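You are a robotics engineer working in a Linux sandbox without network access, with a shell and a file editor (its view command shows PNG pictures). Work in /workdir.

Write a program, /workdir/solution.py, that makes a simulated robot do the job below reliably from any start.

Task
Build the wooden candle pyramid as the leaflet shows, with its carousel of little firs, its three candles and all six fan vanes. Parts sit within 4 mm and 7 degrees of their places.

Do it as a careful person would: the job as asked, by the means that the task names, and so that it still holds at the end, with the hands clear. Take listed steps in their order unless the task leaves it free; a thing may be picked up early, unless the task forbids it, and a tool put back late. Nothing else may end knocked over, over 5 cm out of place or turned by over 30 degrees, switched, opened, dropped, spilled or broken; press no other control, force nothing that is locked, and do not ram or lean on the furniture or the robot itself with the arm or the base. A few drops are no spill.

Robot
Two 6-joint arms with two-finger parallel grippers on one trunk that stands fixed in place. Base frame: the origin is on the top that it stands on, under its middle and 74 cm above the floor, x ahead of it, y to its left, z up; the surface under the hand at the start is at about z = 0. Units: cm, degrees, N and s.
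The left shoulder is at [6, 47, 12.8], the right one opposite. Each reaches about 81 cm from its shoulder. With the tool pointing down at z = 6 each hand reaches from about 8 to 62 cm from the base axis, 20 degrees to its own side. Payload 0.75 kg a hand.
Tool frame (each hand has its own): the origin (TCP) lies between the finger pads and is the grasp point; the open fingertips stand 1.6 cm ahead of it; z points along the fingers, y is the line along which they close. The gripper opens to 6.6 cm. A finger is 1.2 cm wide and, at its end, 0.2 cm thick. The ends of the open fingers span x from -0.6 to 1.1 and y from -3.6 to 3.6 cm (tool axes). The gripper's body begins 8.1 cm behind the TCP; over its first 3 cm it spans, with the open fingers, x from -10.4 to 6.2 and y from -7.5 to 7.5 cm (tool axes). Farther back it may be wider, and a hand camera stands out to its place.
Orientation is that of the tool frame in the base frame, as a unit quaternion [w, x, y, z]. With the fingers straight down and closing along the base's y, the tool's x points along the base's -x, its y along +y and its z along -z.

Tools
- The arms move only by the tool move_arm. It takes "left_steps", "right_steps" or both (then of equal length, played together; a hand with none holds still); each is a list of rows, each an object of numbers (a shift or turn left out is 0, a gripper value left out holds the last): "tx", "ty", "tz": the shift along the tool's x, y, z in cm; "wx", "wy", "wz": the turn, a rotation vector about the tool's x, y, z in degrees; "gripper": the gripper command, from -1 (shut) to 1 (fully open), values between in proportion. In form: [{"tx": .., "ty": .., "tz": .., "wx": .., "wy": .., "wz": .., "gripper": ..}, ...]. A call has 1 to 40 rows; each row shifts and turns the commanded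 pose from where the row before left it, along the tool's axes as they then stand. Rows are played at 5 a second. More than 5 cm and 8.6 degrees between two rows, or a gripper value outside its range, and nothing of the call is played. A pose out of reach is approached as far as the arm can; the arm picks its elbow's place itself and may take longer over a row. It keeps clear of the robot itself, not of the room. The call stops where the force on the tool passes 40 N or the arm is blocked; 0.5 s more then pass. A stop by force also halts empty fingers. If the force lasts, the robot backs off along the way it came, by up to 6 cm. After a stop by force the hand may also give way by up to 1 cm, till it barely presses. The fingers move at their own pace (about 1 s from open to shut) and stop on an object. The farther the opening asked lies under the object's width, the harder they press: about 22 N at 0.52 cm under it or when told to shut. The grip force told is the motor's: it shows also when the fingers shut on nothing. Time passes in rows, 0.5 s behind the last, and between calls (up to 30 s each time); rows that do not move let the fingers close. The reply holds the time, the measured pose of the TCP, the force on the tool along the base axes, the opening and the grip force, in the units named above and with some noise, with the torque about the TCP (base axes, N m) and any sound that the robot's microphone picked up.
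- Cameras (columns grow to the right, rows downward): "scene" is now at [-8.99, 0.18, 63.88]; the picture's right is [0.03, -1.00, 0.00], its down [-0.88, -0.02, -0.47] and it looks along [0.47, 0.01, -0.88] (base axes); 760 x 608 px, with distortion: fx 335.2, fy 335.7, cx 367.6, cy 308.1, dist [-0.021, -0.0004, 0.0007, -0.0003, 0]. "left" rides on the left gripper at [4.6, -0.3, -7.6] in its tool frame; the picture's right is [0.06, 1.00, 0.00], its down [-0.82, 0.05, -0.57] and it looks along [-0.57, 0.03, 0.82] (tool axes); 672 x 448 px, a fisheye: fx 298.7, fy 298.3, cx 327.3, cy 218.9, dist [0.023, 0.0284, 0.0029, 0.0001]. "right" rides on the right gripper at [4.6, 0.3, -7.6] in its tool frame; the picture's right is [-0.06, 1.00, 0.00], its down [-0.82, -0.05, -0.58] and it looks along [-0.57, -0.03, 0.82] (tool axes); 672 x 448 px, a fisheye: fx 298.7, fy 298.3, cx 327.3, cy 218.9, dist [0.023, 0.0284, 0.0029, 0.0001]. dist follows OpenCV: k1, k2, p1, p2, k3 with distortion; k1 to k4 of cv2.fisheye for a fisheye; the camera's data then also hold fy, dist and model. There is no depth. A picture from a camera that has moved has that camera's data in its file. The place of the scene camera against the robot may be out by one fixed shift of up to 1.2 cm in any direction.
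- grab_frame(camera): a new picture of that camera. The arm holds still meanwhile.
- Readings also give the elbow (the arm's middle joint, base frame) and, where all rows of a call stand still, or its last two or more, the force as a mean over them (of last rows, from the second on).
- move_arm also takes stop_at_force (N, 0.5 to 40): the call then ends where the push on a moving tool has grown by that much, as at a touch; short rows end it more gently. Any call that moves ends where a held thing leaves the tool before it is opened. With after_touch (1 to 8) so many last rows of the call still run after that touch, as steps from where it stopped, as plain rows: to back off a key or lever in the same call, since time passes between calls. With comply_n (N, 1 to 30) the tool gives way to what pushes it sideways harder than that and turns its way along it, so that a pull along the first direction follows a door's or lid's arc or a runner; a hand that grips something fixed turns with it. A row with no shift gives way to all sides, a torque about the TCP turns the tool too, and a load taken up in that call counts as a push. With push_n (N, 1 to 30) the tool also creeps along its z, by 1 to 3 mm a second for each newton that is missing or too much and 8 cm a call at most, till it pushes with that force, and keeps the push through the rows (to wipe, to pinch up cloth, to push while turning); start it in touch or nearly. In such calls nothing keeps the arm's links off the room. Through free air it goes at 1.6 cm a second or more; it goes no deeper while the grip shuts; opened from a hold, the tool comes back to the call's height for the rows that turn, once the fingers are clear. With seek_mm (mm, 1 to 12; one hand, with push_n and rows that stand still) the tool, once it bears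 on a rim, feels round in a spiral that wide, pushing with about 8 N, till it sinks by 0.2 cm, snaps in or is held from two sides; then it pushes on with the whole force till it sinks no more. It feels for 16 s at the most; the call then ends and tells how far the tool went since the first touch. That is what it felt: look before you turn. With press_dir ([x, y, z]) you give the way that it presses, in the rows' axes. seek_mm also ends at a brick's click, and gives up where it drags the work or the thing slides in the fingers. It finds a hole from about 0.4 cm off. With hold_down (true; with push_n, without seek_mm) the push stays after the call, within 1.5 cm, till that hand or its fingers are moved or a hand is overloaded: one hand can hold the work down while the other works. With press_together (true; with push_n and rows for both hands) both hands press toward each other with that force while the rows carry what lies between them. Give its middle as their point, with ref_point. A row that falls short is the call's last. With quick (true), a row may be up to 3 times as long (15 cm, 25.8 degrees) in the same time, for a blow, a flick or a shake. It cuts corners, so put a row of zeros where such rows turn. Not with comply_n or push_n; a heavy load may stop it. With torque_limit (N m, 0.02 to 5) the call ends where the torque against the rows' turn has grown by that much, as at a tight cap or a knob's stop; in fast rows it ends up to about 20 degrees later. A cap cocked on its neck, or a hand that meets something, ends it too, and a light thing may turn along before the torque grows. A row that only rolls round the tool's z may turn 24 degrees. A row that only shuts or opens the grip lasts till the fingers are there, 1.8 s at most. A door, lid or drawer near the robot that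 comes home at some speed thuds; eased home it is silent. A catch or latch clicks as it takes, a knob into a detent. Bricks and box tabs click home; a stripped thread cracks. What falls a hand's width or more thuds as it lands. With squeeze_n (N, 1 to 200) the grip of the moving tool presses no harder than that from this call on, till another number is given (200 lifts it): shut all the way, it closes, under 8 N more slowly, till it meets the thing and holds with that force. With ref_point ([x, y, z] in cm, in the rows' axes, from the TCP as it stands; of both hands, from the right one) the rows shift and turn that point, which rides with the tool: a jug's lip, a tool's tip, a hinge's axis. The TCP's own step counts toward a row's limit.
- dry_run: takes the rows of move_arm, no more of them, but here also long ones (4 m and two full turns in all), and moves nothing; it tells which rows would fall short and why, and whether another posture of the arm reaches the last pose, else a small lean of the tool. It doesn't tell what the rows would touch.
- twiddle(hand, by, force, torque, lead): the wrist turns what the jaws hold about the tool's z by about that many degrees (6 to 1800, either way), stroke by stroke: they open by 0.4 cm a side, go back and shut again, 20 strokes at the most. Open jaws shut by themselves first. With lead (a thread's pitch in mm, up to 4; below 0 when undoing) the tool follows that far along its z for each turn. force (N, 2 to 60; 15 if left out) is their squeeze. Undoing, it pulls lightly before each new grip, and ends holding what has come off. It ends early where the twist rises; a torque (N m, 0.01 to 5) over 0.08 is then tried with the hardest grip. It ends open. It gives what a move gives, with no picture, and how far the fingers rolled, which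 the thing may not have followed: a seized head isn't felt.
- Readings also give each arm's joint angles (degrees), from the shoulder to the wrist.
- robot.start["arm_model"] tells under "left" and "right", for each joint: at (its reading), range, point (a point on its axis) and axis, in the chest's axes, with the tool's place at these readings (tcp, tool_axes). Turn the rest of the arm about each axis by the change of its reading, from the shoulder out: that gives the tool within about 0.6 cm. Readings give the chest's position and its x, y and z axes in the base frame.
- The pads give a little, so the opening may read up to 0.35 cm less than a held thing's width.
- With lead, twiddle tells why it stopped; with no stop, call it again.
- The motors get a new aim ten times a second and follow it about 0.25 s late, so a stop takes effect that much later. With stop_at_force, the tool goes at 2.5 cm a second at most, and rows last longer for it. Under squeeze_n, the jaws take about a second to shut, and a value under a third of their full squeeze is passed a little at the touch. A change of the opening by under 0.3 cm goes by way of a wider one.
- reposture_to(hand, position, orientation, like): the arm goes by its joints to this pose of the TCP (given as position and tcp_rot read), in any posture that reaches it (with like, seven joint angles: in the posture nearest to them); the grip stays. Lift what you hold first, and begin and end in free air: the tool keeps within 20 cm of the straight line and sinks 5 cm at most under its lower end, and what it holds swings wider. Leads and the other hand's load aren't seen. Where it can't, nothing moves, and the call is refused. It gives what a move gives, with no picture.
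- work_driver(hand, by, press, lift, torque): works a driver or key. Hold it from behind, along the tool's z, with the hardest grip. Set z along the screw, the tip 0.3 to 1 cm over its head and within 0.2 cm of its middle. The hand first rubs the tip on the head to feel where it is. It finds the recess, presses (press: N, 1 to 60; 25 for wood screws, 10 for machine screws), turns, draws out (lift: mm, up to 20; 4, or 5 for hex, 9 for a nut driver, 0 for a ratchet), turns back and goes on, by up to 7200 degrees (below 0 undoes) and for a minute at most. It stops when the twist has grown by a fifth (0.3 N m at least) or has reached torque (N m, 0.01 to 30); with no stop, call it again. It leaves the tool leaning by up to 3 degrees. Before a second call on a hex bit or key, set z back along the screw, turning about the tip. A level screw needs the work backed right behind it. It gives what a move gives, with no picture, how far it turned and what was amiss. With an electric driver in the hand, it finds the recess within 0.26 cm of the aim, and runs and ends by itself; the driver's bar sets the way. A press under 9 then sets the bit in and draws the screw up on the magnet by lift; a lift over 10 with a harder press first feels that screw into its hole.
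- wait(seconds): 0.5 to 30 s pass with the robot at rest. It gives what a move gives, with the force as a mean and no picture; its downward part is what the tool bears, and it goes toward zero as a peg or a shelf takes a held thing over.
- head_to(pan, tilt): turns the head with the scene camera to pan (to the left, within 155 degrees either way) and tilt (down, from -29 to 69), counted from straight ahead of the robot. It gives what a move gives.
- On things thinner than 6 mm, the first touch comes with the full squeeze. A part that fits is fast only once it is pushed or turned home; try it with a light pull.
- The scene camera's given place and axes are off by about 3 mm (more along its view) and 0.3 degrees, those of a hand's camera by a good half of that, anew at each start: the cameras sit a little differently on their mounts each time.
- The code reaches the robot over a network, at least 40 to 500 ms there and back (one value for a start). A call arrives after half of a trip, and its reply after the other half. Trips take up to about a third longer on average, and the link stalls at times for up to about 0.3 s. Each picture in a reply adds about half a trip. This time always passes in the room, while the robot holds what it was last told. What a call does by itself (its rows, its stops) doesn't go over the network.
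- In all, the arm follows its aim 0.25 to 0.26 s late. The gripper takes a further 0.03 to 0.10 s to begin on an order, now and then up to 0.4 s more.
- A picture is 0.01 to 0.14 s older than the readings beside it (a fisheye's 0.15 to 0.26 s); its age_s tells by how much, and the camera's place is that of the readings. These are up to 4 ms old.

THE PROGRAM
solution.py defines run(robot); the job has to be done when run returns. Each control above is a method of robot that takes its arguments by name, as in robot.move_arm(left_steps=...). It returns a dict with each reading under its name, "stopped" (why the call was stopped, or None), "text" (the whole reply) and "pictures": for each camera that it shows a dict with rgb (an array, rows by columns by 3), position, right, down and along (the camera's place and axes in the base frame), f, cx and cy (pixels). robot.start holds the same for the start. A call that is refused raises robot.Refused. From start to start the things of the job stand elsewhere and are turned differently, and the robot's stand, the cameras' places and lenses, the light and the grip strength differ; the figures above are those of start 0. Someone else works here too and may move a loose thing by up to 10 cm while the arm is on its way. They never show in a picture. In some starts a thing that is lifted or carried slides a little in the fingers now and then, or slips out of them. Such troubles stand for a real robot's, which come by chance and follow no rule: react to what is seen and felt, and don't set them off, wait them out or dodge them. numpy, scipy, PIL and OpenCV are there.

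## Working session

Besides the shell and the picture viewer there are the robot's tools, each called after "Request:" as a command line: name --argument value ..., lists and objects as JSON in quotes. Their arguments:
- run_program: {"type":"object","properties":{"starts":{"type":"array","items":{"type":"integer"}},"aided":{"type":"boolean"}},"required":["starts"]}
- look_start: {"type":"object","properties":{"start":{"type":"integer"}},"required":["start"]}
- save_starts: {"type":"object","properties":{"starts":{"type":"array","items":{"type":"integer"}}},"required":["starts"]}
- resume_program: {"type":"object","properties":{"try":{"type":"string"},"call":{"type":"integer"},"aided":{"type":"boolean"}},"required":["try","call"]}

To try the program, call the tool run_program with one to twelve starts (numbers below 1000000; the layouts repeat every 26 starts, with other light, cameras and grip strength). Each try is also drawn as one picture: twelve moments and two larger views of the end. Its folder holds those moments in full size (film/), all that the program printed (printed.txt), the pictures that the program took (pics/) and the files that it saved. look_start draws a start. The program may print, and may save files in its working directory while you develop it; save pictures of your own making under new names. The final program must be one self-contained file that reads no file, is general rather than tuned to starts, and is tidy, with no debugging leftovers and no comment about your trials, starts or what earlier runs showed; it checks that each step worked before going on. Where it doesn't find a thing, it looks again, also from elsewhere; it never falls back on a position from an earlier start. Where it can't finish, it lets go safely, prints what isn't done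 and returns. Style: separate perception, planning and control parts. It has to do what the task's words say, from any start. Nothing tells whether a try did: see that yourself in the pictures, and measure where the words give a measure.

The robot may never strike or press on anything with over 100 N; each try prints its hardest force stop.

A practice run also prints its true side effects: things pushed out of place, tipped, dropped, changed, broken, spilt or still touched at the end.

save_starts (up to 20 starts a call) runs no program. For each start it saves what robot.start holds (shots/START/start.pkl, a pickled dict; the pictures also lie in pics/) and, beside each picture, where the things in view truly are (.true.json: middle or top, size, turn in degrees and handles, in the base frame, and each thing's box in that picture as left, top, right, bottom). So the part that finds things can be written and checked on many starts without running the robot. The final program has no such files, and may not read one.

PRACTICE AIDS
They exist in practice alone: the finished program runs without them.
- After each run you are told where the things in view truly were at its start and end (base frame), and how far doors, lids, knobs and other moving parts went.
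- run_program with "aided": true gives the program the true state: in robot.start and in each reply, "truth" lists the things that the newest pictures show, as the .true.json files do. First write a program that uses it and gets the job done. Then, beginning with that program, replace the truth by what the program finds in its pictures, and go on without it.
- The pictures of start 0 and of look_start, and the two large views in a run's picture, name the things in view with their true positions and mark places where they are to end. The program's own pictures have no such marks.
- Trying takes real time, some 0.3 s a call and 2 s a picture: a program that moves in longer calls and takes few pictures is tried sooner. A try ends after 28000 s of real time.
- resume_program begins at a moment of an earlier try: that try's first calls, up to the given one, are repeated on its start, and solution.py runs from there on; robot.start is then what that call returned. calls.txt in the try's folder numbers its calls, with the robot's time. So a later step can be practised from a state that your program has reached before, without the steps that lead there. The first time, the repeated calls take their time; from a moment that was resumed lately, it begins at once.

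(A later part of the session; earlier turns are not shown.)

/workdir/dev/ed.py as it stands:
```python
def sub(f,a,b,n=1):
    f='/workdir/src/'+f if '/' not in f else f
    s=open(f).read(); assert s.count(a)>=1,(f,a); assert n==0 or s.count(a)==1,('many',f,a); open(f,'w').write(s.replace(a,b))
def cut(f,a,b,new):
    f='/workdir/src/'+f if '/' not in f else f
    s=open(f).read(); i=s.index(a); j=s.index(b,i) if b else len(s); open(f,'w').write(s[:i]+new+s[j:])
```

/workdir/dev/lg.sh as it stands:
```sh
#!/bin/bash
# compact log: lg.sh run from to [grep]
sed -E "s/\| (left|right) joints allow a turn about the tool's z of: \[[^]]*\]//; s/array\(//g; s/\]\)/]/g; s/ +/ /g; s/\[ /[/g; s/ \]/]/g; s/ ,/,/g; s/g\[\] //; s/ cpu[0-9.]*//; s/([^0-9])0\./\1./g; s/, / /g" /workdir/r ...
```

```bash
cd /workdir/dev; python3 -c "
from ed import *
sub('20_shape.py','hidden[ray[enters < leaves]] = True','hidden[ray[(0 < enters) & (enters < leaves)]] = True')"; ./lg.sh 013_start20 33 112 'deliv|SETB|measure|watch|settled|stirred|pushed|rel ' | sed -E 's/trims \[\[.*\]\] //; s/ z\[[^]]*\]//; s/ yaw[-0-9.]*//g; s/\] [lr] n.*/]/' | cut -c1-170
```

```text
[37 98s] measure ['spindle@[41.53 -10.04 3.98] tilt1.6 .78'] TRUE [41.3 -10.7 12.7] tilt1 est[41.75 -10.15 12.73]
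[37 98s] delivery spindle@[41.53 -10.04 3.98] tilt1.6 right w.79 cost .00 to [40.62 6.58 .41] q [[58. 52. 48. -2. 50. 4.]]
[39 108s] watch 2 [47.14 15.27 13.06]
[41 108s] measure ['spindle@[40.75 6.73 4.86] tilt.6 .56' 'base@[40.63 6.58 .01] tilt.0 .64'] TRUE [40.6 6.4 13.5] tilt1 est[40.78 6.81 13.61]
[41 108s] rel 2 [.16 .08 1.45 -.4 .38 .]
[43 112s] settled [.16 .03 .09]
[45 112s] measure ['spindle@[40.5 6.61 3.6] tilt.4 .58' 'base@[40.65 6.59 .01] tilt.0 .62'] TRUE [40.3 6.1 12.2] tilt1 est[40.51 6.55 12.35]
[45 112s] rel 2 [-.13 .08 .19 .4 -.12 .]
[48 118s] settled [.08 .24 .3]
[50 118s] measure ['spindle@[40.59 6.39 3.55] tilt.3 .58' 'base@[40.65 6.58 .01] tilt.0 .62'] TRUE [40.4 6.0 12.4] tilt1 est[40.55 6.37 12.3]
[50 118s] rel 2 [-.13 -.15 .14 .06 -.28 -.]
[53 120s] measure ['spindle@[40.45 6.26 4.99] tilt.4 .56' 'base@[40.63 6.59 .01] tilt.0 .62'] TRUE [40.4 5.9 13.6] tilt0 est[40.49 6.32 13.74]
[53 120s] rel 2 [-.3 -.23 1.58 -.2 .36 -.]
[54 122s] settled [-.07 .02 -.17]
[56 122s] measure ['spindle@[40.77 6.68 3.79] tilt.7 .56' 'base@[40.64 6.6 .01] tilt.0 .63'] TRUE [40.6 6.2 12.6] tilt0 est[40.7 6.6 12.54]
[56 122s] rel 2 [.16 .02 .38 .33 -.65 .]
[57 125s] settled [-.03 -.04 .17]
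[57 125s] rel 2 [.05 .02 .28 -.08 -.1 -.]
[58 126s] rel 1 [.17 .1 2.31 -.04 -.07 -.]
[59 128s] pushed [.32 .16 .14 .24 -.4 -.]
[59 128s] pushed [.32 .16 .14 .24 -.4 -.]
[61 128s] measure ['spindle@[40.93 6.98 .68] tilt.5 .69' 'base@[40.69 6.64 .01] tilt.0 .60'] TRUE [40.7 6.5 9.3] tilt3 est[40.94 7.05 9.43]
[61 128s] rel 1 [.36 .21 .27 -.35 .26 -.]
[61 128s] rel 1 [.36 .21 .27 -.35 .26 -.]
[63 134s] stirred [-.1 -.18 -.06]
[63 134s] pushed [.25 .17 .11 .54 -.81 -.]
[65 134s] measure ['spindle@[41.25 7.4 .61] tilt5.5 .68' 'base@[40.78 6.76 .01] tilt.0 .60'] TRUE [40.5 6.1 9.2] tilt2 est[40.75 6.72 9.32]
[65 134s] rel 2 [.68 .39 -2.8 2.75 -4.8 .]
[68 137s] measure ['spindle@[41.17 7.44 4.55] tilt5.5 .57' 'base@[40.68 6.75 .01] tilt.0 .63'] TRUE [40.5 6.2 13.0] tilt2 est[40.67 6.76 13.26]
[68 137s] rel 2 [.73 .43 1.14 2.81 -4.8 .]
[69 140s] settled [-.17 .09 .09]
[71 140s] measure ['spindle@[40.7 6.45 3.57] tilt1.6 .57' 'base@[40.67 6.73 .01] tilt.0 .62'] TRUE [40.6 6.2 12.1] tilt4 est[40.82 6.67 12.32]
[71 140s] rel 2 [-.09 -.26 .16 -.93 1.31 .]
[74 146s] settled [-.01 -.03 -.14]
[74 146s] rel 2 [.02 .02 .59 .15 -.1 .]
[76 151s] stirred [-.25 -.15 -.01]
[76 151s] pushed [.12 .17 3.03 .37 -.66 .]
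[78 151s] measure ['spindle@[40.17 6.31 3.56] tilt5.9 .53' 'base@[40.69 6.72 .01] tilt.0 .62'] TRUE [40.6 6.5 12.1] tilt9 est[40.76 7.01 12.26]
[78 151s] rel 2 [-.63 -.17 .15 -2.58 5.32 .]
[79 153s] SETBACK the spindle does not go in | r n1 F[.6 -.8 -3.2] w.69 gf29.0 
[85 166s] measure ['pillar@[36.16 -10.29 1.31] tilt1.2 .76'] TRUE [35.9 -10.6 7.4] tilt0 est[36.16 -10.16 7.36]
[85 166s] measure ['pillar@[36.09 -10.32 1.31] tilt1.4 .77'] TRUE [35.9 -10.6 7.4] tilt0 est[36.1 -10.17 7.36]
[85 166s] delivery spindle@[20.82 -38.19 21.03] tilt33.3 right w.81 cost .03 to [40.69 6.72 .41] q [[52. 54. 48. 23. 51. -43.]]
[87 176s] watch 2 [41.56 13.18 10.17]
[89 176s] measure ['spindle@[40.88 5.95 3.75] tilt2.3 .56' 'base@[40.68 6.74 .01] tilt.0 .64'] TRUE [40.8 5.9 12.3] tilt4 est[40.99 6.29 12.5]
[89 176s] rel 2 [-.53 -.63 .34 -.71 2.19 .]
[92 184s] settled [.05 .02 -.12]
[94 184s] measure ['spindle@[40.64 6.68 3.88] tilt.3 .56' 'base@[40.67 6.73 .01] tilt.0 .66'] TRUE [40.4 6.4 12.5] tilt2 est[40.59 6.7 12.63]
[94 184s] rel 2 [-.06 -.01 .47 -.26 -.14 .]
[94 184s] rel 2 [-.06 -.01 .47 -.26 -.14 .]
[95 187s] rel 1 [.1 .11 2.17 -.05 .01 .]
[96 188s] pushed [.18 .01 .06 .23 -.36 .]
[96 188s] pushed [.18 .01 .06 .23 -.36 .]
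[98 188s] measure ['spindle@[40.67 6.84 .61] tilt.8 .56' 'base@[40.7 6.73 .01] tilt.0 .59'] TRUE [40.6 6.5 9.2] tilt2 est[40.76 6.91 9.36]
[98 188s] rel 1 [.08 .09 .2 .29 .7 .]
[102 194s] measure ['spindle@[40.66 6.78 .42] tilt1.1 .60'] TRUE [40.5 6.3 9.2] tilt0 est[40.65 6.6 9.17]
[105 210s] measure ['disc@[18.67 -21.65 .01] tilt.8 .72'] TRUE [18.1 -21.9 1.4] tilt0 est[18.65 -21.65 1.42]
[105 210s] measure ['disc@[18.7 -21.66 .02] tilt1.0 .72'] TRUE [18.1 -21.9 1.4] tilt0 est[18.68 -21.65 1.43]
[111 218s] measure ['disc@[18.76 -21.61 1.49] tilt.6 .70'] TRUE [18.2 -21.8 2.7] tilt0 est[18.75 -21.6 2.91]
[111 218s] delivery disc@[18.76 -21.61 1.49] tilt.6 right w1.98 cost .83 to [40.66 6.72 3.42] q [[69. 53. 65. -70. 42. 96.]]
```

```bash
cd /workdir/dev; python3 dbg.py 013_start20 65 71 78 size=520 cols=6 pad=40
```

```text
65 [0.68 0.6 ]
71 [0.57 0.62]
78 [0.53 0.62]
```

View /tmp/a.png

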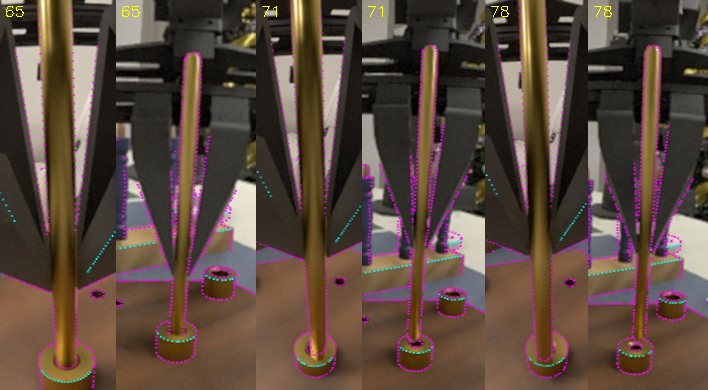

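```bash
cd /workdir/dev; grep -n SETBACK ../runs/013_start23/log.txt | cut -c1-80; ./lg.sh 013_start23 130 225 'deliv|SETB|measure|watch|stirred|rel ' | sed -E 's/trims \[\[.*\]\] //; s/ z\[[^]]*\]//; s/ yaw[-0-9.]*//g; s/\] [lr] n.*/]/; s/ [0-9]*s\]/]/' | cut -c1-150
```

```text
415:[188 419s] SETBACK the fir does not go in | l n1  g[] F[-1.7, -0.4, -2.7] w2
[131] measure ['fir@[22.15 44.26 .] tilt.5 .59'] TRUE [22.1 44.1 2.7] tilt0 est[22.17 44.27 2.7]
[131] measure ['fir@[22.14 44.27 .01] tilt.7 .59'] TRUE [22.1 44.1 2.7] tilt0 est[22.18 44.28 2.71]
[136] measure ['fir@[22.07 44.16 1.6] tilt.7 .46'] TRUE [22.0 44.0 4.1] tilt1 est[22.05 44.19 4.3]
[136] delivery fir@[22.07 44.16 1.6] tilt.7 left w2.41 cost 1.39 to [19.96 10.28 3.9] q [[-53. 26. 97. -35. 64. -70.]]
[139] watch 2 [13.19 8.15 16.64]
[141] measure ['fir@[20.08 10.52 5.69] tilt1.7 .49' 'disc@[18.06 7.61 3.44] tilt.1 .75'] TRUE [19.9 10.4 8.3] tilt1 est[20.03 10.46 8.39]
[141] rel 2 [.18 .29 1.06 1.29 -1.15 .]
[143] rel 2 [-.03 -.02 .45 -.02 -.11 .]
[144] rel 1 [.05 -.06 -.02 -.08 -.05 .]
[147] measure ['fir@[20.08 10.1 3.82] tilt.3 .41' 'disc@[18.03 7.54 3.51] tilt4.5 .69'] TRUE [20.0 10.1 6.4] tilt5 est[20.07 10.11 6.52]
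[147] rel 2 [-.78 1.22 -.63 2.16 -3.9 .]
[150] measure ['fir@[20.1 10.25 5.33] tilt.7 .48' 'disc@[18.07 7.64 3.44] tilt.2 .77'] TRUE [20.1 10.2 7.9] tilt5 est[20.1 10.28 8.03]
[150] rel 2 [.11 .02 .71 -.5 -.08 .]
[153] rel 2 [-.02 .01 .43 .29 .11 .]
[154] rel 1 [.09 -.05 -. -.17 -.19 .]
[157] measure ['fir@[20.07 10.11 3.85] tilt.1 .43' 'disc@[17.99 7.58 3.52] tilt4.5 .70'] TRUE [20.1 10.1 6.4] tilt5 est[20.08 10.12 6.55]
[157] rel 2 [-.67 1.06 -.61 1.89 -3.91 .]
[160] measure ['fir@[20.1 10.23 5.23] tilt.4 .49' 'disc@[18.06 7.68 3.44] tilt.2 .73'] TRUE [20.1 10.2 7.8] tilt5 est[20.11 10.24 7.93]
[160] rel 2 [.24 -.14 .61 -.18 .17 .]
[163] rel 2 [-.02 .13 .53 -.03 -.06 .]
[165] stirred [.21 -.33 -.03]
[167] measure ['fir@[20.16 10. 4.51] tilt.5 .44' 'disc@[18.01 7.53 3.53] tilt5.2 .73'] TRUE [20.1 9.9 7.1] tilt4 est[20.14 9.98 7.21]
[167] rel 2 [-.35 .38 .08 3.94 -4.12 .]
[170] measure ['fir@[20.13 10.23 5.12] tilt2.1 .47' 'disc@[18.03 7.56 3.44] tilt.0 .77'] TRUE [20.1 10.1 7.7] tilt4 est[20.16 10.14 7.82]
[170] rel 2 [-.03 .31 .49 2.03 .47 .]
[173] rel 2 [.04 -.05 .51 -.03 .09 .]
[174] rel 1 [.09 -. -.05 -.03 .04 .]
[177] measure ['fir@[20.33 9.84 3.84] tilt1.5 .42' 'disc@[18.02 7.53 3.5] tilt4.1 .69'] TRUE [20.3 9.8 6.4] tilt4 est[20.29 9.9 6.54]
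[177] rel 2 [-.51 1.01 -.63 .3 -4.49 .]
[180] measure ['fir@[20.31 9.95 5.26] tilt1.5 .50' 'disc@[18.03 7.56 3.44] tilt.1 .77'] TRUE [20.2 9.9 7.8] tilt4 est[20.26 10. 7.96]
[180] rel 2 [.16 -.04 .63 -1.13 -.98 .]
[183] rel 2 [-.11 .01 .46 -.03 -.25 .]
[185] stirred [.21 -.24 -.01]
[187] measure ['fir@[20.47 9.54 4.5] tilt1.4 .46' 'disc@[18. 7.53 3.53] tilt5.2 .71'] TRUE [20.4 9.5 7.1] tilt5 est[20.46 9.6 7.2]
[187] rel 2 [-.43 .63 .06 1.23 -4.41 .]
[188] SETBACK the fir does not go in | l n1 F[-1.7 -.4 -2.7] w2.29 gf33.6 
[194] measure ['pillar@[25.2 -8.48 1.3] tilt.8 .72'] TRUE [25.1 -8.6 7.4] tilt0 est[25.15 -8.41 7.35]
[194] measure ['pillar@[25.2 -8.49 1.31] tilt.6 .74'] TRUE [25.1 -8.6 7.4] tilt0 est[25.18 -8.43 7.36]
[194] measure ['fir@[15.01 8.46 3.87] tilt.6 .62'] TRUE [14.8 8.3 6.6] tilt0 est[14.98 8.46 6.56]
[194] measure ['fir@[15. 8.44 3.88] tilt.4 .63'] TRUE [14.8 8.3 6.6] tilt0 est[14.98 8.44 6.58]
[194] delivery fir@[25.25 43.04 25.4] tilt32.4 left w2.41 cost 1.61 to [20.36 9.91 3.92] q [[-56. 15. 114. -43. 36. -99.]]
[196] watch 2 [21.21 -1.04 14.3]
[198] measure ['fir@[20.49 10.31 6.06] tilt2.4 .45' 'disc@[18.08 7.6 3.43] tilt.2 .78'] TRUE [20.4 10.2 8.7] tilt4 est[20.56 10.22 8.75]
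[198] rel 2 [.42 .21 1.43 2.28 -.15 .]
[201] measure ['fir@[20.41 9.82 5.06] tilt1.0 .46' 'disc@[18.1 7.6 3.42] tilt.1 .76'] TRUE [20.4 9.8 7.6] tilt5 est[20.46 9.8 7.76]
[201] rel 2 [-. -.07 .45 .82 .39 .]
[203] rel 2 [-.05 -.04 .39 .1 -.01 .]
[205] stirred [.13 -.06 -.04]
[207] measure ['fir@[20.75 9.47 4.48] tilt2.0 .47' 'disc@[18.02 7.56 3.54] tilt5.5 .75'] TRUE [20.5 9.5 7.1] tilt6 est[20.68 9.53 7.18]
[207] rel 2 [-.01 -.08 .07 -2.69 -5.47 .]
[210] measure ['fir@[20.54 9.63 5.24] tilt2.3 .47' 'disc@[18.05 7.67 3.42] tilt.1 .74'] TRUE [20.3 9.7 7.9] tilt6 est[20.46 9.71 7.94]
[210] rel 2 [-.06 -.23 .63 -2.31 .09 .]
[211] rel 2 [.01 -.03 .44 .13 .01 .]
[213] stirred [.07 -.15 .01]
[215] measure ['fir@[20.85 9.37 4.48] tilt.8 .46' 'disc@[18.03 7.55 3.53] tilt5.7 .75'] TRUE [20.7 9.4 7.1] tilt5 est[20.83 9.4 7.18]
[215] rel 2 [.01 -.11 .08 -1.47 -5.26 .]
[218] measure ['fir@[20.85 9.46 5.27] tilt1.2 .44' 'disc@[18.13 7.63 3.43] tilt.1 .74'] TRUE [20.7 9.4 8.0] tilt6 est[20.85 9.51 7.97]
[218] rel 2 [.02 -.28 .65 -1.02 .82 .]
[221] rel 2 [-.06 .02 .44 .11 .09 .]
[222] rel 1 [-.02 -.04 -.07 -.19 .04 .]
[225] measure ['fir@[20.76 9.51 3.8] tilt.6 .40' 'disc@[18.01 7.54 3.54] tilt5.6 .75'] TRUE [20.6 9.5 6.4] tilt5 est[20.75 9.49 6.5]
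[225] rel 1 [.14 .04 .14 -.51 -6.16 .]
```

```bash
cd /workdir/dev; python3 dbg.py 013_start23 147 150 210 size=520 cols=4 pad=70
```

```text
147 [0.41 0.69]
150 [0.48 0.77]
210 [0.47 0.74]
```

View /tmp/a.png

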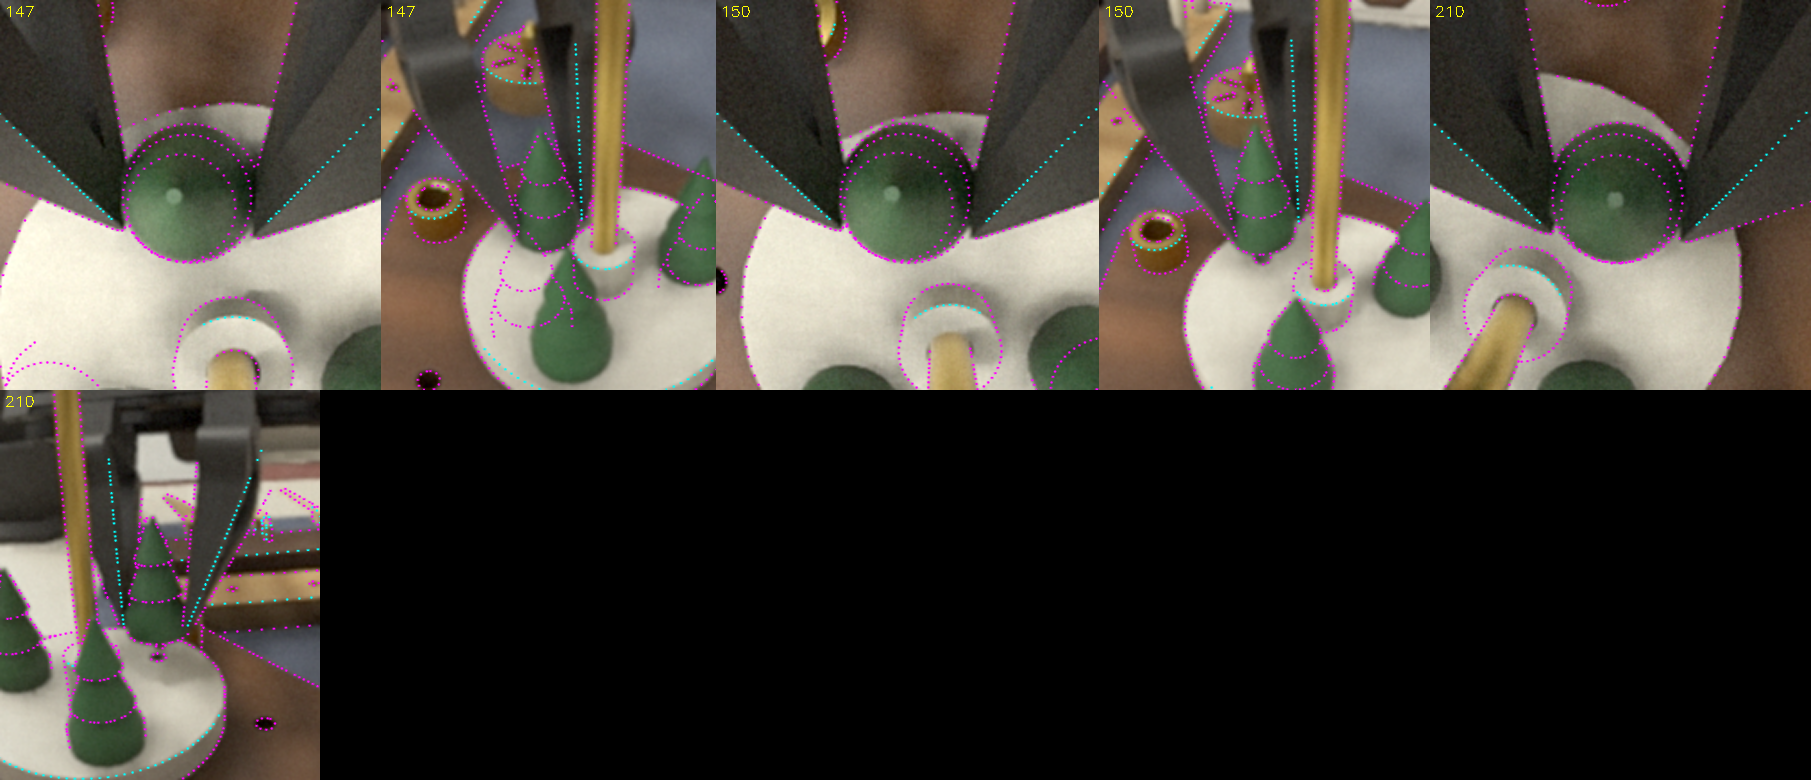

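```bash
cd /workdir; wc -l src/*; cat src/70_steps.py
```

```text
    12 src/00_head.py
   125 src/10_geometry.py
    76 src/12_kinematics.py
    46 src/15_paint.py
   152 src/20_shape.py
   236 src/25_parts.py
   240 src/30_view.py
   263 src/35_search.py
   300 src/40_world.py
   522 src/50_plan.py
   158 src/60_arm.py
   252 src/70_steps.py
   134 src/80_job.py
  2516 total
# ======================================================================================
# Control 2: the steps that move one part
# ======================================================================================

PARKS = {'left': (25, 43, 28), 'right': (25, -36, 28)}
GAP = 0.45              # how far before its socket a part is lined up
PRESS = 0.9             # how far beyond a touch the soft arm is aimed to press lightly
HOME = 0.2              # how far above its seat a part still counts as home
PEG = 1.3               # the length of a pillar's peg


def sideways(step):
    return np.hypot(step[0], step[1])


class Hands:
    """Moves parts with one hand while the other one's camera watches."""

    def __init__(self, arms, world, eyes, planner):
        self.arms, self.world, self.eyes, self.planner = arms, world, eyes, planner

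    def other(self, arm):
        return self.arms[arm is self.arms[0]]

    def can_go(self, arm, hand, width=None):
        """Travel to a hand pose, if there is a free way."""
        route = self.planner.space(arm).route(arm.kin.solve(hand), max(arm.width, width or 0))
        if route and not (near(hand, arm.pose, 0.3, 1) and abs((width or arm.width) - arm.width) < 0.5):
            arm.travel(route, width)
        return bool(route)

    def go(self, arm, hand, width=None):
        """Travel to a hand pose, with the other arm parked first if it bars the way."""
        other = self.other(arm)
        if not (self.can_go(arm, hand, width) or
                self.can_go(other, self.parking(other)) and self.can_go(arm, hand, width)):
            self.planner.failed.append(hand)
            raise Setback(f'the {arm.side} arm has no free way')

    def parking(self, arm):
        place = np.array(PARKS[arm.side], float)
        return pose(place, rot(heading(place - arm.kin.shoulder) * Z) @ rot(180 * Y))

    def park(self, *arms):
        for arm in arms:
            self.go(arm, self.parking(arm))

    def make_way(self, move):
        """Park the idle arm if it stands in the way of a move."""
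        helper = self.other(move.arm)
        if min(self.planner.space_beside(helper, move).clearance(helper.joints, helper.width)) < 2.5:
            self.park(helper)

    def watch(self, move):
        """Let the idle hand watch a move's end if it can; gives the arms that will see it."""
        helper = self.other(move.arm)
        if any(self.can_go(helper, hand, OPEN)
               for hand in islice(self.planner.watch_poses(helper, move), 4)):
            return [move.arm, helper]
        self.make_way(move)
        return [move.arm]

    def peek(self, arm, spots, distances, subject=None):
        """A view of some points from a hand that goes there for it; None if it cannot."""
        hands = islice(self.planner.lookouts(arm, spots, distances, subject), 3)
        if not self.world.on(arm) and any(self.can_go(arm, hand, OPEN) for hand in hands):
            return self.eyes.look(arm)
        return None

    def examine(self, thing):
        """Look at a thing from near, with either hand in turn, and forget it if it is not there."""
        for arm in self.arms:
            self.park(self.other(arm))
            view = self.peek(arm, thing.sample, (20, 28), thing)
            if view and self.eyes.confirm(view, thing):
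                return
        self.world.forget(thing)
        raise Setback(f'a {thing.kind.name} is not in its place')

    def approach(self, move):
        """Stand off from a part, planning the move anew each time that it is seen from near."""
        part = move.part
        for _ in range(4):
            arm = move.arm
            self.make_way(move)
            self.go(arm, backed(move.hands[0]), viewing_width(move.width))
            if not self.eyes.confirm(self.eyes.look(arm), part):
                self.world.forget(part)
                raise Setback(f'the {part.kind.name} is not where it was')
            move = self.planner.next_move(part.kind, [part])
            if not move:
                break
            if move.arm is arm and near(backed(move.hands[0]), arm.pose, 1.5, 13):
                return move
        raise Setback(f'the {part.kind.name} cannot be taken as it lies')

    def pick(self, move):
        move = self.approach(move)
        arm, part = move.arm, move.part
        self.grasp(move, move.hands[0], move.start.where)
        part.meant_for = move.goal.socket
        arm.follow(arm.line(shifted(arm.pose, move.start.rise * Z), 0.6))
        self.check_hold(part, [arm])

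    def grasp(self, move, hand, where):
        """Advance to a hand pose and shut on the move's part, which should then be in this pose."""
        arm, part = move.arm, move.part
        arm.reach(backed(hand, STANDOFF - 1), approach_width(move.width), 0.3)
        arm.reach(hand)
        if near(hand, arm.pose, 0.7, 6):
            arm.shut()
        if abs(arm.width + PAD_GIVE - move.width) > 0.2 + 0.08 * move.width:
            self.planner.failed.append(hand)
            self.leave(arm, approach_width(max(move.width, arm.width)))
            raise Setback(f'the fingers missed the {part.kind.name}')
        part.put(arm.pose @ inverse(hand) @ where, IN_HAND, arm, about=arm.pose @ PADS)

    def check_hold(self, part, watchers, marks=()):
        """See how a part sits in the fingers, and where it is against some other things."""
        views = [self.eyes.look(arm) for arm in watchers]
        supports = self.eyes.measure(views, [part, *marks])
        if part.host.width < EMPTY:
            raise Setback(f'the {part.kind.name} has left the fingers')
        for thing, seen in zip([part, *marks[:1]], supports):
            if seen < 0.6 * SEEN:
                raise Setback(f'the {thing.kind.name} is not seen where it should be')

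    def leave(self, arm, width):
        arm.let_go(width)
        arm.follow(arm.line(backed(arm.pose)))

    def deliver(self, part, shelve=False):
        """Set a held part into its socket, or else lay it down to be taken in a better way."""
        move = self.planner.delivery(part, shelve)
        if not move:
            raise Setback(f'the {part.kind.name} cannot be set down as it is held')
        self.make_way(move)
        self.go(move.arm, shifted(move.hands[0], move.goal.rise * Z))
        if move.goal.socket:
            self.fit_in(move, self.watch(move))
        else:
            self.lay_down(move)

    def lay_down(self, move):
        arm, part = move.arm, move.part
        self.check_hold(part, [arm])
        down = just_over_table(part, part.pose) @ inverse(part.link.pose)
        arm.follow(arm.line(down, 0.5), free=False)
        part.put(part.pose, PROPPED)
        self.leave(arm, viewing_width(move.width))
        if not self.eyes.confirm(self.eyes.look(arm), part):
            self.world.forget(part)

    def fit_in(self, move, watchers):
        """Bring a part home and let it go; if the fingers kept it short, take it higher up for the rest."""
        for regrips in (2, 1, 0):
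            self.bring_home(move, watchers)
            hand = move.arm.pose
            self.release(move, watchers)
            if self.height(move) < HOME or not regrips:
                break
            self.grasp(move, shifted(hand, min(self.height(move) + 0.1, 0.5) * Z), move.part.pose)

    def release(self, move, watchers):
        """Let a part go in its socket, and see how it sits there."""
        part, socket, short = move.part, move.goal.socket, self.height(move)
        short *= short > HOME
        part.put(self.stations(move)[-1] @ pose(short / 2 * Z) @ socket.droop,
                 socket.spread + short * np.eye(6)[2], move.goal.host, socket)
        self.leave(move.arm, parting_width(move.width))
        if self.eyes.measure([self.eyes.look(watcher) for watcher in watchers], [part])[0] <= SEEN:
            self.examine(part)

    def height(self, move):
        """How far a move's part is above its seat."""
        return step_between(self.stations(move)[-1], move.part.pose)[2]

    def stations(self, move):
        """The poses in which a part meets what it goes into or onto, and then its pose at home."""
        part, socket = move.part, move.goal.socket
        home = nearest_twin(move.goal.host.pose @ socket.pose, part.pose,
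                            ROUND if socket.turns else part.kind.symmetry)
        if part.kind is YOKE:
            tip = apply(self.world.built(SPINDLE)[0].pose, 2 * SPINDLE.shape.middle)
            return [pose(tip, home[:3, :3]), home @ pose(PEG * Z), home]
        return [home @ pose(socket.travel * Z), home]

    def ahead(self, move):
        """The stations that the part has yet to pass, the last one being its home."""
        *gates, home = self.stations(move)
        steps = [step_between(gate, move.part.pose) for gate in gates]
        return [gate for gate, step in zip(gates, steps)
                if step[2] > -ENTERED or sideways(step) > 0.6] + [home]

    def bring_home(self, move, watchers):
        """Look, line up and push by turns, until the part is home, or nearly so and goes no further."""
        arm, part, before = move.arm, move.part, np.inf
        marks = [move.goal.host] + (self.world.built(SPINDLE, PILLAR) if part.kind is YOKE else [])
        for _ in range(10):
            self.check_hold(part, watchers, marks)
            (station, *further), height = self.ahead(move), self.height(move)
            if not further and (height < HOME or before - 0.1 < height < 1):
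                return
            if not further or self.line_up(part, station):
                self.push(move)
            before = height
        self.planner.failed.append(arm.pose)
        raise Setback(f'the {part.kind.name} does not go in')

    def line_up(self, part, gate):
        """Bring a part just before a gate; tells whether it is there without another look."""
        arm, ready = part.host, gate @ pose(GAP * Z)
        hand, miss = ready @ inverse(part.link.pose), step_between(ready, part.pose)
        if sideways(miss) > 2 or not near(ready, part.pose, 9, 14) or arm.kin.slack(arm.kin.solve(hand)) < -4:
            raise Setback(f'the {part.kind.name} is far from where it was meant to be')
        if miss[2] < -0.3:
            arm.follow(arm.line(shifted(arm.pose, (0.4 - miss[2]) * Z)))
            return False
        if sideways(miss) < 0.06 and near(ready, part.pose, 0.3, 1.5):
            return True
        close = near(ready, part.pose, 0.8, 3)
        miss = arm.settle(hand, part.link.pose[:3, 3], 0.07 if close else 0.2)
        return close and sideways(miss) < 0.2

    def push(self, move):
        """Press a part on through its next station, stirring it round if it does not yield."""
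        arm, part = move.arm, move.part
        station, *further = self.ahead(move)
        grasp = inverse(part.link.pose)
        pressed = station @ pose(-(PRESS if further else 0.5 * PRESS) * Z) @ grasp
        through = -ENTERED - 0.05 if further else 0.15
        arm.follow(arm.line(pressed, 0.3 if further else 0.8), free=False)
        if step_between(station, part.pose)[2] > through:
            arm.stir(shifted(pressed, (arm.pose[2, 3] - PRESS - pressed[2, 3]) * Z))
        if len(further) == 1 and step_between(station, part.pose)[2] < through:
            self.push(move)

    def disengage(self):
        """After a setback: see whether a hand still has its part, and draw part and hands clear."""
        for part in self.world.on(*self.arms):
            arm = part.host
            arm.shut()
            gates = [host.pose @ socket.pose @ pose(socket.travel * Z)
                     for host, socket in self.world.vacancies(part.kind)]
            rise = HOVER + max([0] + [gate[2, 3] - part.pose[2, 3] for gate in gates
                                      if sideways(step_between(gate, part.pose)) < 6])
            arm.follow(arm.line(shifted(arm.pose, rise * Z), 0.8))
            if arm.width < EMPTY:
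                self.world.forget(part)
        for arm in self.arms:
            if way := self.planner.space(arm).escape():
                arm.travel(way)
```

```bash
cd /workdir; cat src/40_world.py
```

```text
# ======================================================================================
# Perception 5: the world as the cameras have shown it
# ======================================================================================

TRIM_SPREAD = (0.15, 0.15, 0.15, 0.3, 0.3, 0.3)     # what calibration leaves of a hand's error
SEEN = 0.3                                          # the least support of a thing that is there
GOOD = 0.52                                         # the support of a thing that is well fitted
EVERYTHING = (MAT, BASE, *RACKS, YOKE, HUB, FIR, VANE, PILLAR, SPINDLE, DISC, CANDLE)


def camera_pose(picture):
    axes = np.column_stack([picture['right'], picture['down'], picture['along']])
    return pose(picture['position'], Rotation.from_matrix(axes).as_matrix())


def lineage(thing):
    """A thing and the things that bear it."""
    return [thing] + lineage(thing.host) if isinstance(thing, Thing) else []


def turns(thing):
    return bool(thing.socket and thing.socket.turns)


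def is_held(thing):
    return bool(thing.host) and not isinstance(thing.host, Thing)


def support(sights):
    """From 0 to 1: how well the pictures bear out these sights (view, thing); SEEN if hidden."""
    outlines = [o for o in (Outline(*sight) for sight in sights) if len(o) > 5]
    return SEEN + sum((o.support() - SEEN) * len(o) for o in outlines) / max(sum(map(len, outlines)), 25)


def appraise(sights):
    """How much edge these sights explain beyond chance, and those that are poorly borne out."""
    marks = [(len(o), o.support()) for o in (Outline(*sight) for sight in sights)]
    return (sum(count * (mark - SEEN) for count, mark in marks if count > 5),
            [sight for sight, (count, mark) in zip(sights, marks) if count > 20 and mark < GOOD])


def snapshot(links):
    return {link: (link.pose, link.mean) for link in links}


def restore(state):
    for link in state:
        link.pose, link.mean = state[link]


def exposure(view, thing):
    """The share of a thing that a view should show."""
    return view.unhidden(thing.sample, ignored=[thing]).mean()


class World:
    """All known things, and how far the pyramid has got."""

    def __init__(self):
        self.things = [Thing(TRUNK, np.eye(4))]

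    def of(self, *kinds):
        return [thing for thing in self.things if thing.kind in kinds]

    def on(self, *hosts):
        return [thing for thing in self.things if thing.host in hosts]

    def built(self, *kinds):
        return [thing for thing in self.of(*kinds) if lineage(thing)[-1].kind is BASE]

    def spare(self, *kinds):
        return [thing for thing in self.of(*kinds) if thing not in self.built(*kinds)]

    def empty_sockets(self, kind):
        return [(host, socket) for host in self.things for socket in host.kind.sockets
                if socket.kind is kind and not any(thing.socket is socket for thing in self.things)]

    def vacancies(self, kind):
        """The pyramid's empty sockets for a kind, as (host, socket)."""
        return [(host, socket) for host, socket in self.empty_sockets(kind)
                if lineage(host)[-1].kind is BASE]

    def to_do(self):
        """The kinds that the pyramid still lacks, in the leaflet's order."""
        return [kind for kind, count in LEAFLET.items() if len(self.built(kind)) < count]

    def missing(self, kind):
        return LEAFLET.get(kind, 1) - len(self.of(kind))

    def forget(self, thing):
        self.things = [other for other in self.things if thing not in lineage(other)]


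class Measurement:
    """Fits things, all that bears them, and the cameras, to views of one moment."""

    def __init__(self, world, views, things):
        self.world, self.views, self.things = world, views, things
        self.family = list(dict.fromkeys(member for thing in things for member in lineage(thing)))
        self.riders = [thing for thing in world.on(*filter(turns, self.family))]
        self.frame = [thing for thing in self.family if thing not in self.riders]
        self.trims = [view.trim for view in views]
        self.links = [thing.link for thing in self.frame] + self.trims
        self.all_links = self.links + [thing.link for thing in self.riders]
        self.sights = list(product(views, self.frame + self.riders))

    def aim(self, view, reach):
        """Lay a view on the things that stand still."""
        still = dict.fromkeys(self.world.of(BASE, MAT, *RACKS) + [
            thing for thing in self.frame if thing.host and not is_held(thing)])
        capture(list(product([view], still)), [view.trim], reach)
        fit(list(product([view], still)), [view.trim], (5, 3))

    def refine(self):
        fit(list(product(self.views, self.frame)), self.links, (6, 3))
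        if self.riders:
            fit(self.sights, self.links, (8, 4))
        fit(self.sights, self.all_links, (3, 2))

    def spins(self, rotor):
        """The turns of the disc or the hub at which its holes and its parts seem to be."""
        riders = {thing.socket: thing for thing in self.world.on(rotor)}
        angles = np.arange(0, rotor.kind.symmetry, 1.5) - rotor.kind.symmetry / 2
        places, scores = np.array([rotor.pose @ turn(angle * Z) for angle in angles]), 0
        for view in self.views:
            search = Search(view)
            for socket in rotor.kind.sockets:
                mark, paint = ((socket.kind.shape.middle, socket.kind.paint)
                               if socket in riders else ((socket.travel + 0.1) * Z, HOLE))
                points = (places @ socket.pose @ pose(mark))[:, :3, 3]
                column, row = np.clip(view.project(points).round().astype(int), 0, view.size - 1).T
                scores += (search.match(paint)[row, column] - 0.5) * view.unhidden(points, rotor, riders.values())
        scores = gaussian_filter1d(scores, 1.5, mode='wrap') - np.abs(angles) / 150
        peaks = np.nonzero(scores == maximum_filter1d(scores, 9, mode='wrap'))[0]
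        return angles[peaks[np.argsort(-scores[peaks])[:4]]]

    def doubts(self, view, thing):
        """Tries out, one at each turn, the reasons why a view may not bear a thing out."""
        thing = thing.host if thing in self.riders else thing
        link, own = thing.link, [(view, member) for member in [thing] + self.riders * turns(thing)]
        if turns(thing):
            for spin in (-6, 6, *self.spins(thing)):
                link.pose, link.mean = link.pose @ turn(spin * Z), link.mean @ turn(spin * Z)
                yield
        elif thing in self.things:
            for swivel in (0, -7, 7, -15, 15, -26, 26) if is_held(thing) else (0,):
                link.pose, link.mean = pivot(PADS[:3, 3], swivel * Y) @ (link.pose, link.mean)
                yield capture(own, [link], 22)
        yield capture(own, [view.trim], 16)

    def run(self, reach):
        for view in self.views:
            self.aim(view, reach)
        for thing in self.things:
            if not thing.host and thing.kind is not BASE:
                capture([(self.views[0], thing)], [thing.link], reach)
        self.refine()
        (merit, poor), best, tried = appraise(self.sights), snapshot(self.all_links), set()
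        while untried := [sight for sight in poor if self.subject(sight) not in tried]:
            sight, start = untried[0], best
            tried.add(self.subject(sight))
            for _ in self.doubts(*sight):
                self.refine()
                result = appraise(self.sights)
                if result[0] > merit + 5:
                    (merit, poor), best = result, snapshot(self.all_links)
                if self.subject(sight) not in map(self.subject, poor):
                    break
                restore(start)
            restore(best)
        self.adopt()

    def subject(self, sight):
        view, thing = sight
        return thing.host if thing in self.riders else thing if turns(thing) else sight

    def adopt(self):
        """Expect each thing where it is now, in so far as it is free to move."""
        for thing in self.frame:
            link = thing.link
            if is_held(thing):
                slid = step_between(PADS, link.pose @ inverse(link.mean) @ PADS) * (1, 0, 1, 0, 1, 0)
                link.mean = nudged(PADS, slid) @ inverse(PADS) @ link.mean
            elif turns(thing):
                link.mean = nearest_twin(link.mean, link.pose, ROUND)
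            elif not thing.host:
                link.mean = link.pose


class Eyes:
    """Takes pictures and keeps the world up to date with them."""

    def __init__(self, robot, arms, world):
        self.robot, self.arms, self.world = robot, arms, world
        self.head_error = Link(np.eye(4), (0.7, 0.7, 0.7, 0.3, 0.3, 0.3))

    def look(self, arm=None):
        """A new view from an arm's camera, or from the head's."""
        name = arm.side if arm else 'scene'
        reply = self.robot.grab_frame(camera=name)
        picture = reply['pictures'][name]
        self.arms[0].readings.update(reply)
        if arm:
            trim, before = Link(np.eye(4), TRIM_SPREAD), arm.trim
            trim.pose, arm.trim = before.pose, trim
            view = View(picture, arm.chain + [arm.mount], trim)
        else:
            trim = Link(np.eye(4), 0.2 * np.array(TRIM_SPREAD))
            view = View(picture, [Link(camera_pose(picture)), self.head_error, trim], trim)
        for thing in self.world.things + self.arms:
            view.add(thing)
        return view

    def discover(self, view, kinds=EVERYTHING):
        """Search a view for those things of these kinds that the world still lacks."""
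        search = Search(view)
        for kind in kinds:
            for place in self.world.empty_sockets(kind):
                if self.world.missing(kind) > 0 and search.accept(part := seated(*place), 0.95):
                    self.world.things.append(part)
            if self.world.missing(kind) > 0:
                self.world.things += (search.find_mat() if kind is MAT else
                                      search.find_racked(kind) if kind in RACKS else
                                      search.find(kind, self.world.missing(kind)))

    def landmarks(self):
        return self.world.of(BASE, YOKE, HUB, MAT, *RACKS)

    def register(self, arm, view, first):
        """Fit an arm's joint offsets to a new view; to its first one, also the camera's mount."""
        offsets, sights = arm.kin.offsets, [(view, thing) for thing in self.landmarks()]
        if first:
            capture([(view, arm)], [arm.mount], 14)
            fit([(view, arm)], [arm.mount], (6, 4, 2))
        before, results = [link.pose for link in offsets], []
        for roll in (0, -4, 4, -8, 8) if first else (0,):
            for link, value in zip(offsets, before):
                link.pose = value
            offsets[5].pose = offsets[5].pose @ turn(roll * Z)
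            capture(sights, offsets, 50 if first else 26)
            fit(sights, offsets, (10, 6, 3))
            results.append((support(sights), [link.pose for link in offsets]))
        score, values = max(results, key=lambda result: result[0])
        for link, value in zip(offsets, values if score > SEEN else before):
            link.pose = value
        return score > SEEN

    def calibrate(self, views):
        """Adjust the joints' offsets, the cameras and the landmarks to all these views at once."""
        links = [thing.link for thing in self.landmarks()] + [view.trim for view in views]
        sights = [(view, thing) for view in views for thing in self.landmarks()]
        for arm in self.arms:
            links += arm.kin.offsets + [arm.kin.foot, arm.mount]
            sights += [(view, arm) for view in views if arm.mount in view.chain][:2]
        fit(sights, links + [self.head_error], (4, 3, 2))
        for arm in self.arms:
            arm.kin.adopt_offsets()
        for thing in self.landmarks():
            thing.link.mean = thing.link.pose

    def measure(self, views, things, reach=12):
        """Refine the poses of things in views of one moment; gives their supports."""
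        Measurement(self.world, views, things).run(reach)
        return [support([(view, thing) for view in views]) for thing in things]

    def confirm(self, view, thing):
        """Find a thing again in a view, in whatever way and place it now lies there."""
        before = snapshot([other.link for other in self.world.things])
        self.measure([view], [thing], 14 if view.fisheye else 5)
        del view.things[thing]
        search = Search(view)
        score = search.judge(thing, search.evidence(thing.kind))
        if not thing.socket and score < 1.35:
            for other in search.find(thing.kind):
                del view.things[other]
                if search.scores[other] > score + 0.3 * (thing.kind not in LEAFLET):
                    score = search.scores[other]
                    alike = 180 if thing.kind in RACKS else thing.kind.symmetry
                    thing.put(nearest_twin(other.pose, thing.pose, alike), other.spread)
        view.add(thing)
        seen = self.measure([view], [thing], 4)[0]
        if score > 0.6 or seen > (SEEN if thing.socket else GOOD):
            return True
        restore(before)
        return False

    def review(self, view, doubtful=()):
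        """Follow moved things, find new and doubtful ones afresh, and give those that seem gone."""
        for thing in doubtful:
            if exposure(view, thing) > 0.7:
                self.world.forget(thing)
                del view.things[thing]
        sights = [(view, thing) for thing in self.landmarks()]
        capture(sights, [view.trim], 8)
        fit(sights, [view.trim])
        gone = [thing for thing in self.world.of(BASE, *RACKS, *LEAFLET)
                if not is_held(thing) and exposure(view, thing) > 0.7
                and support([(view, thing)]) < SEEN and not self.confirm(view, thing)]
        self.discover(view)
        return gone
```

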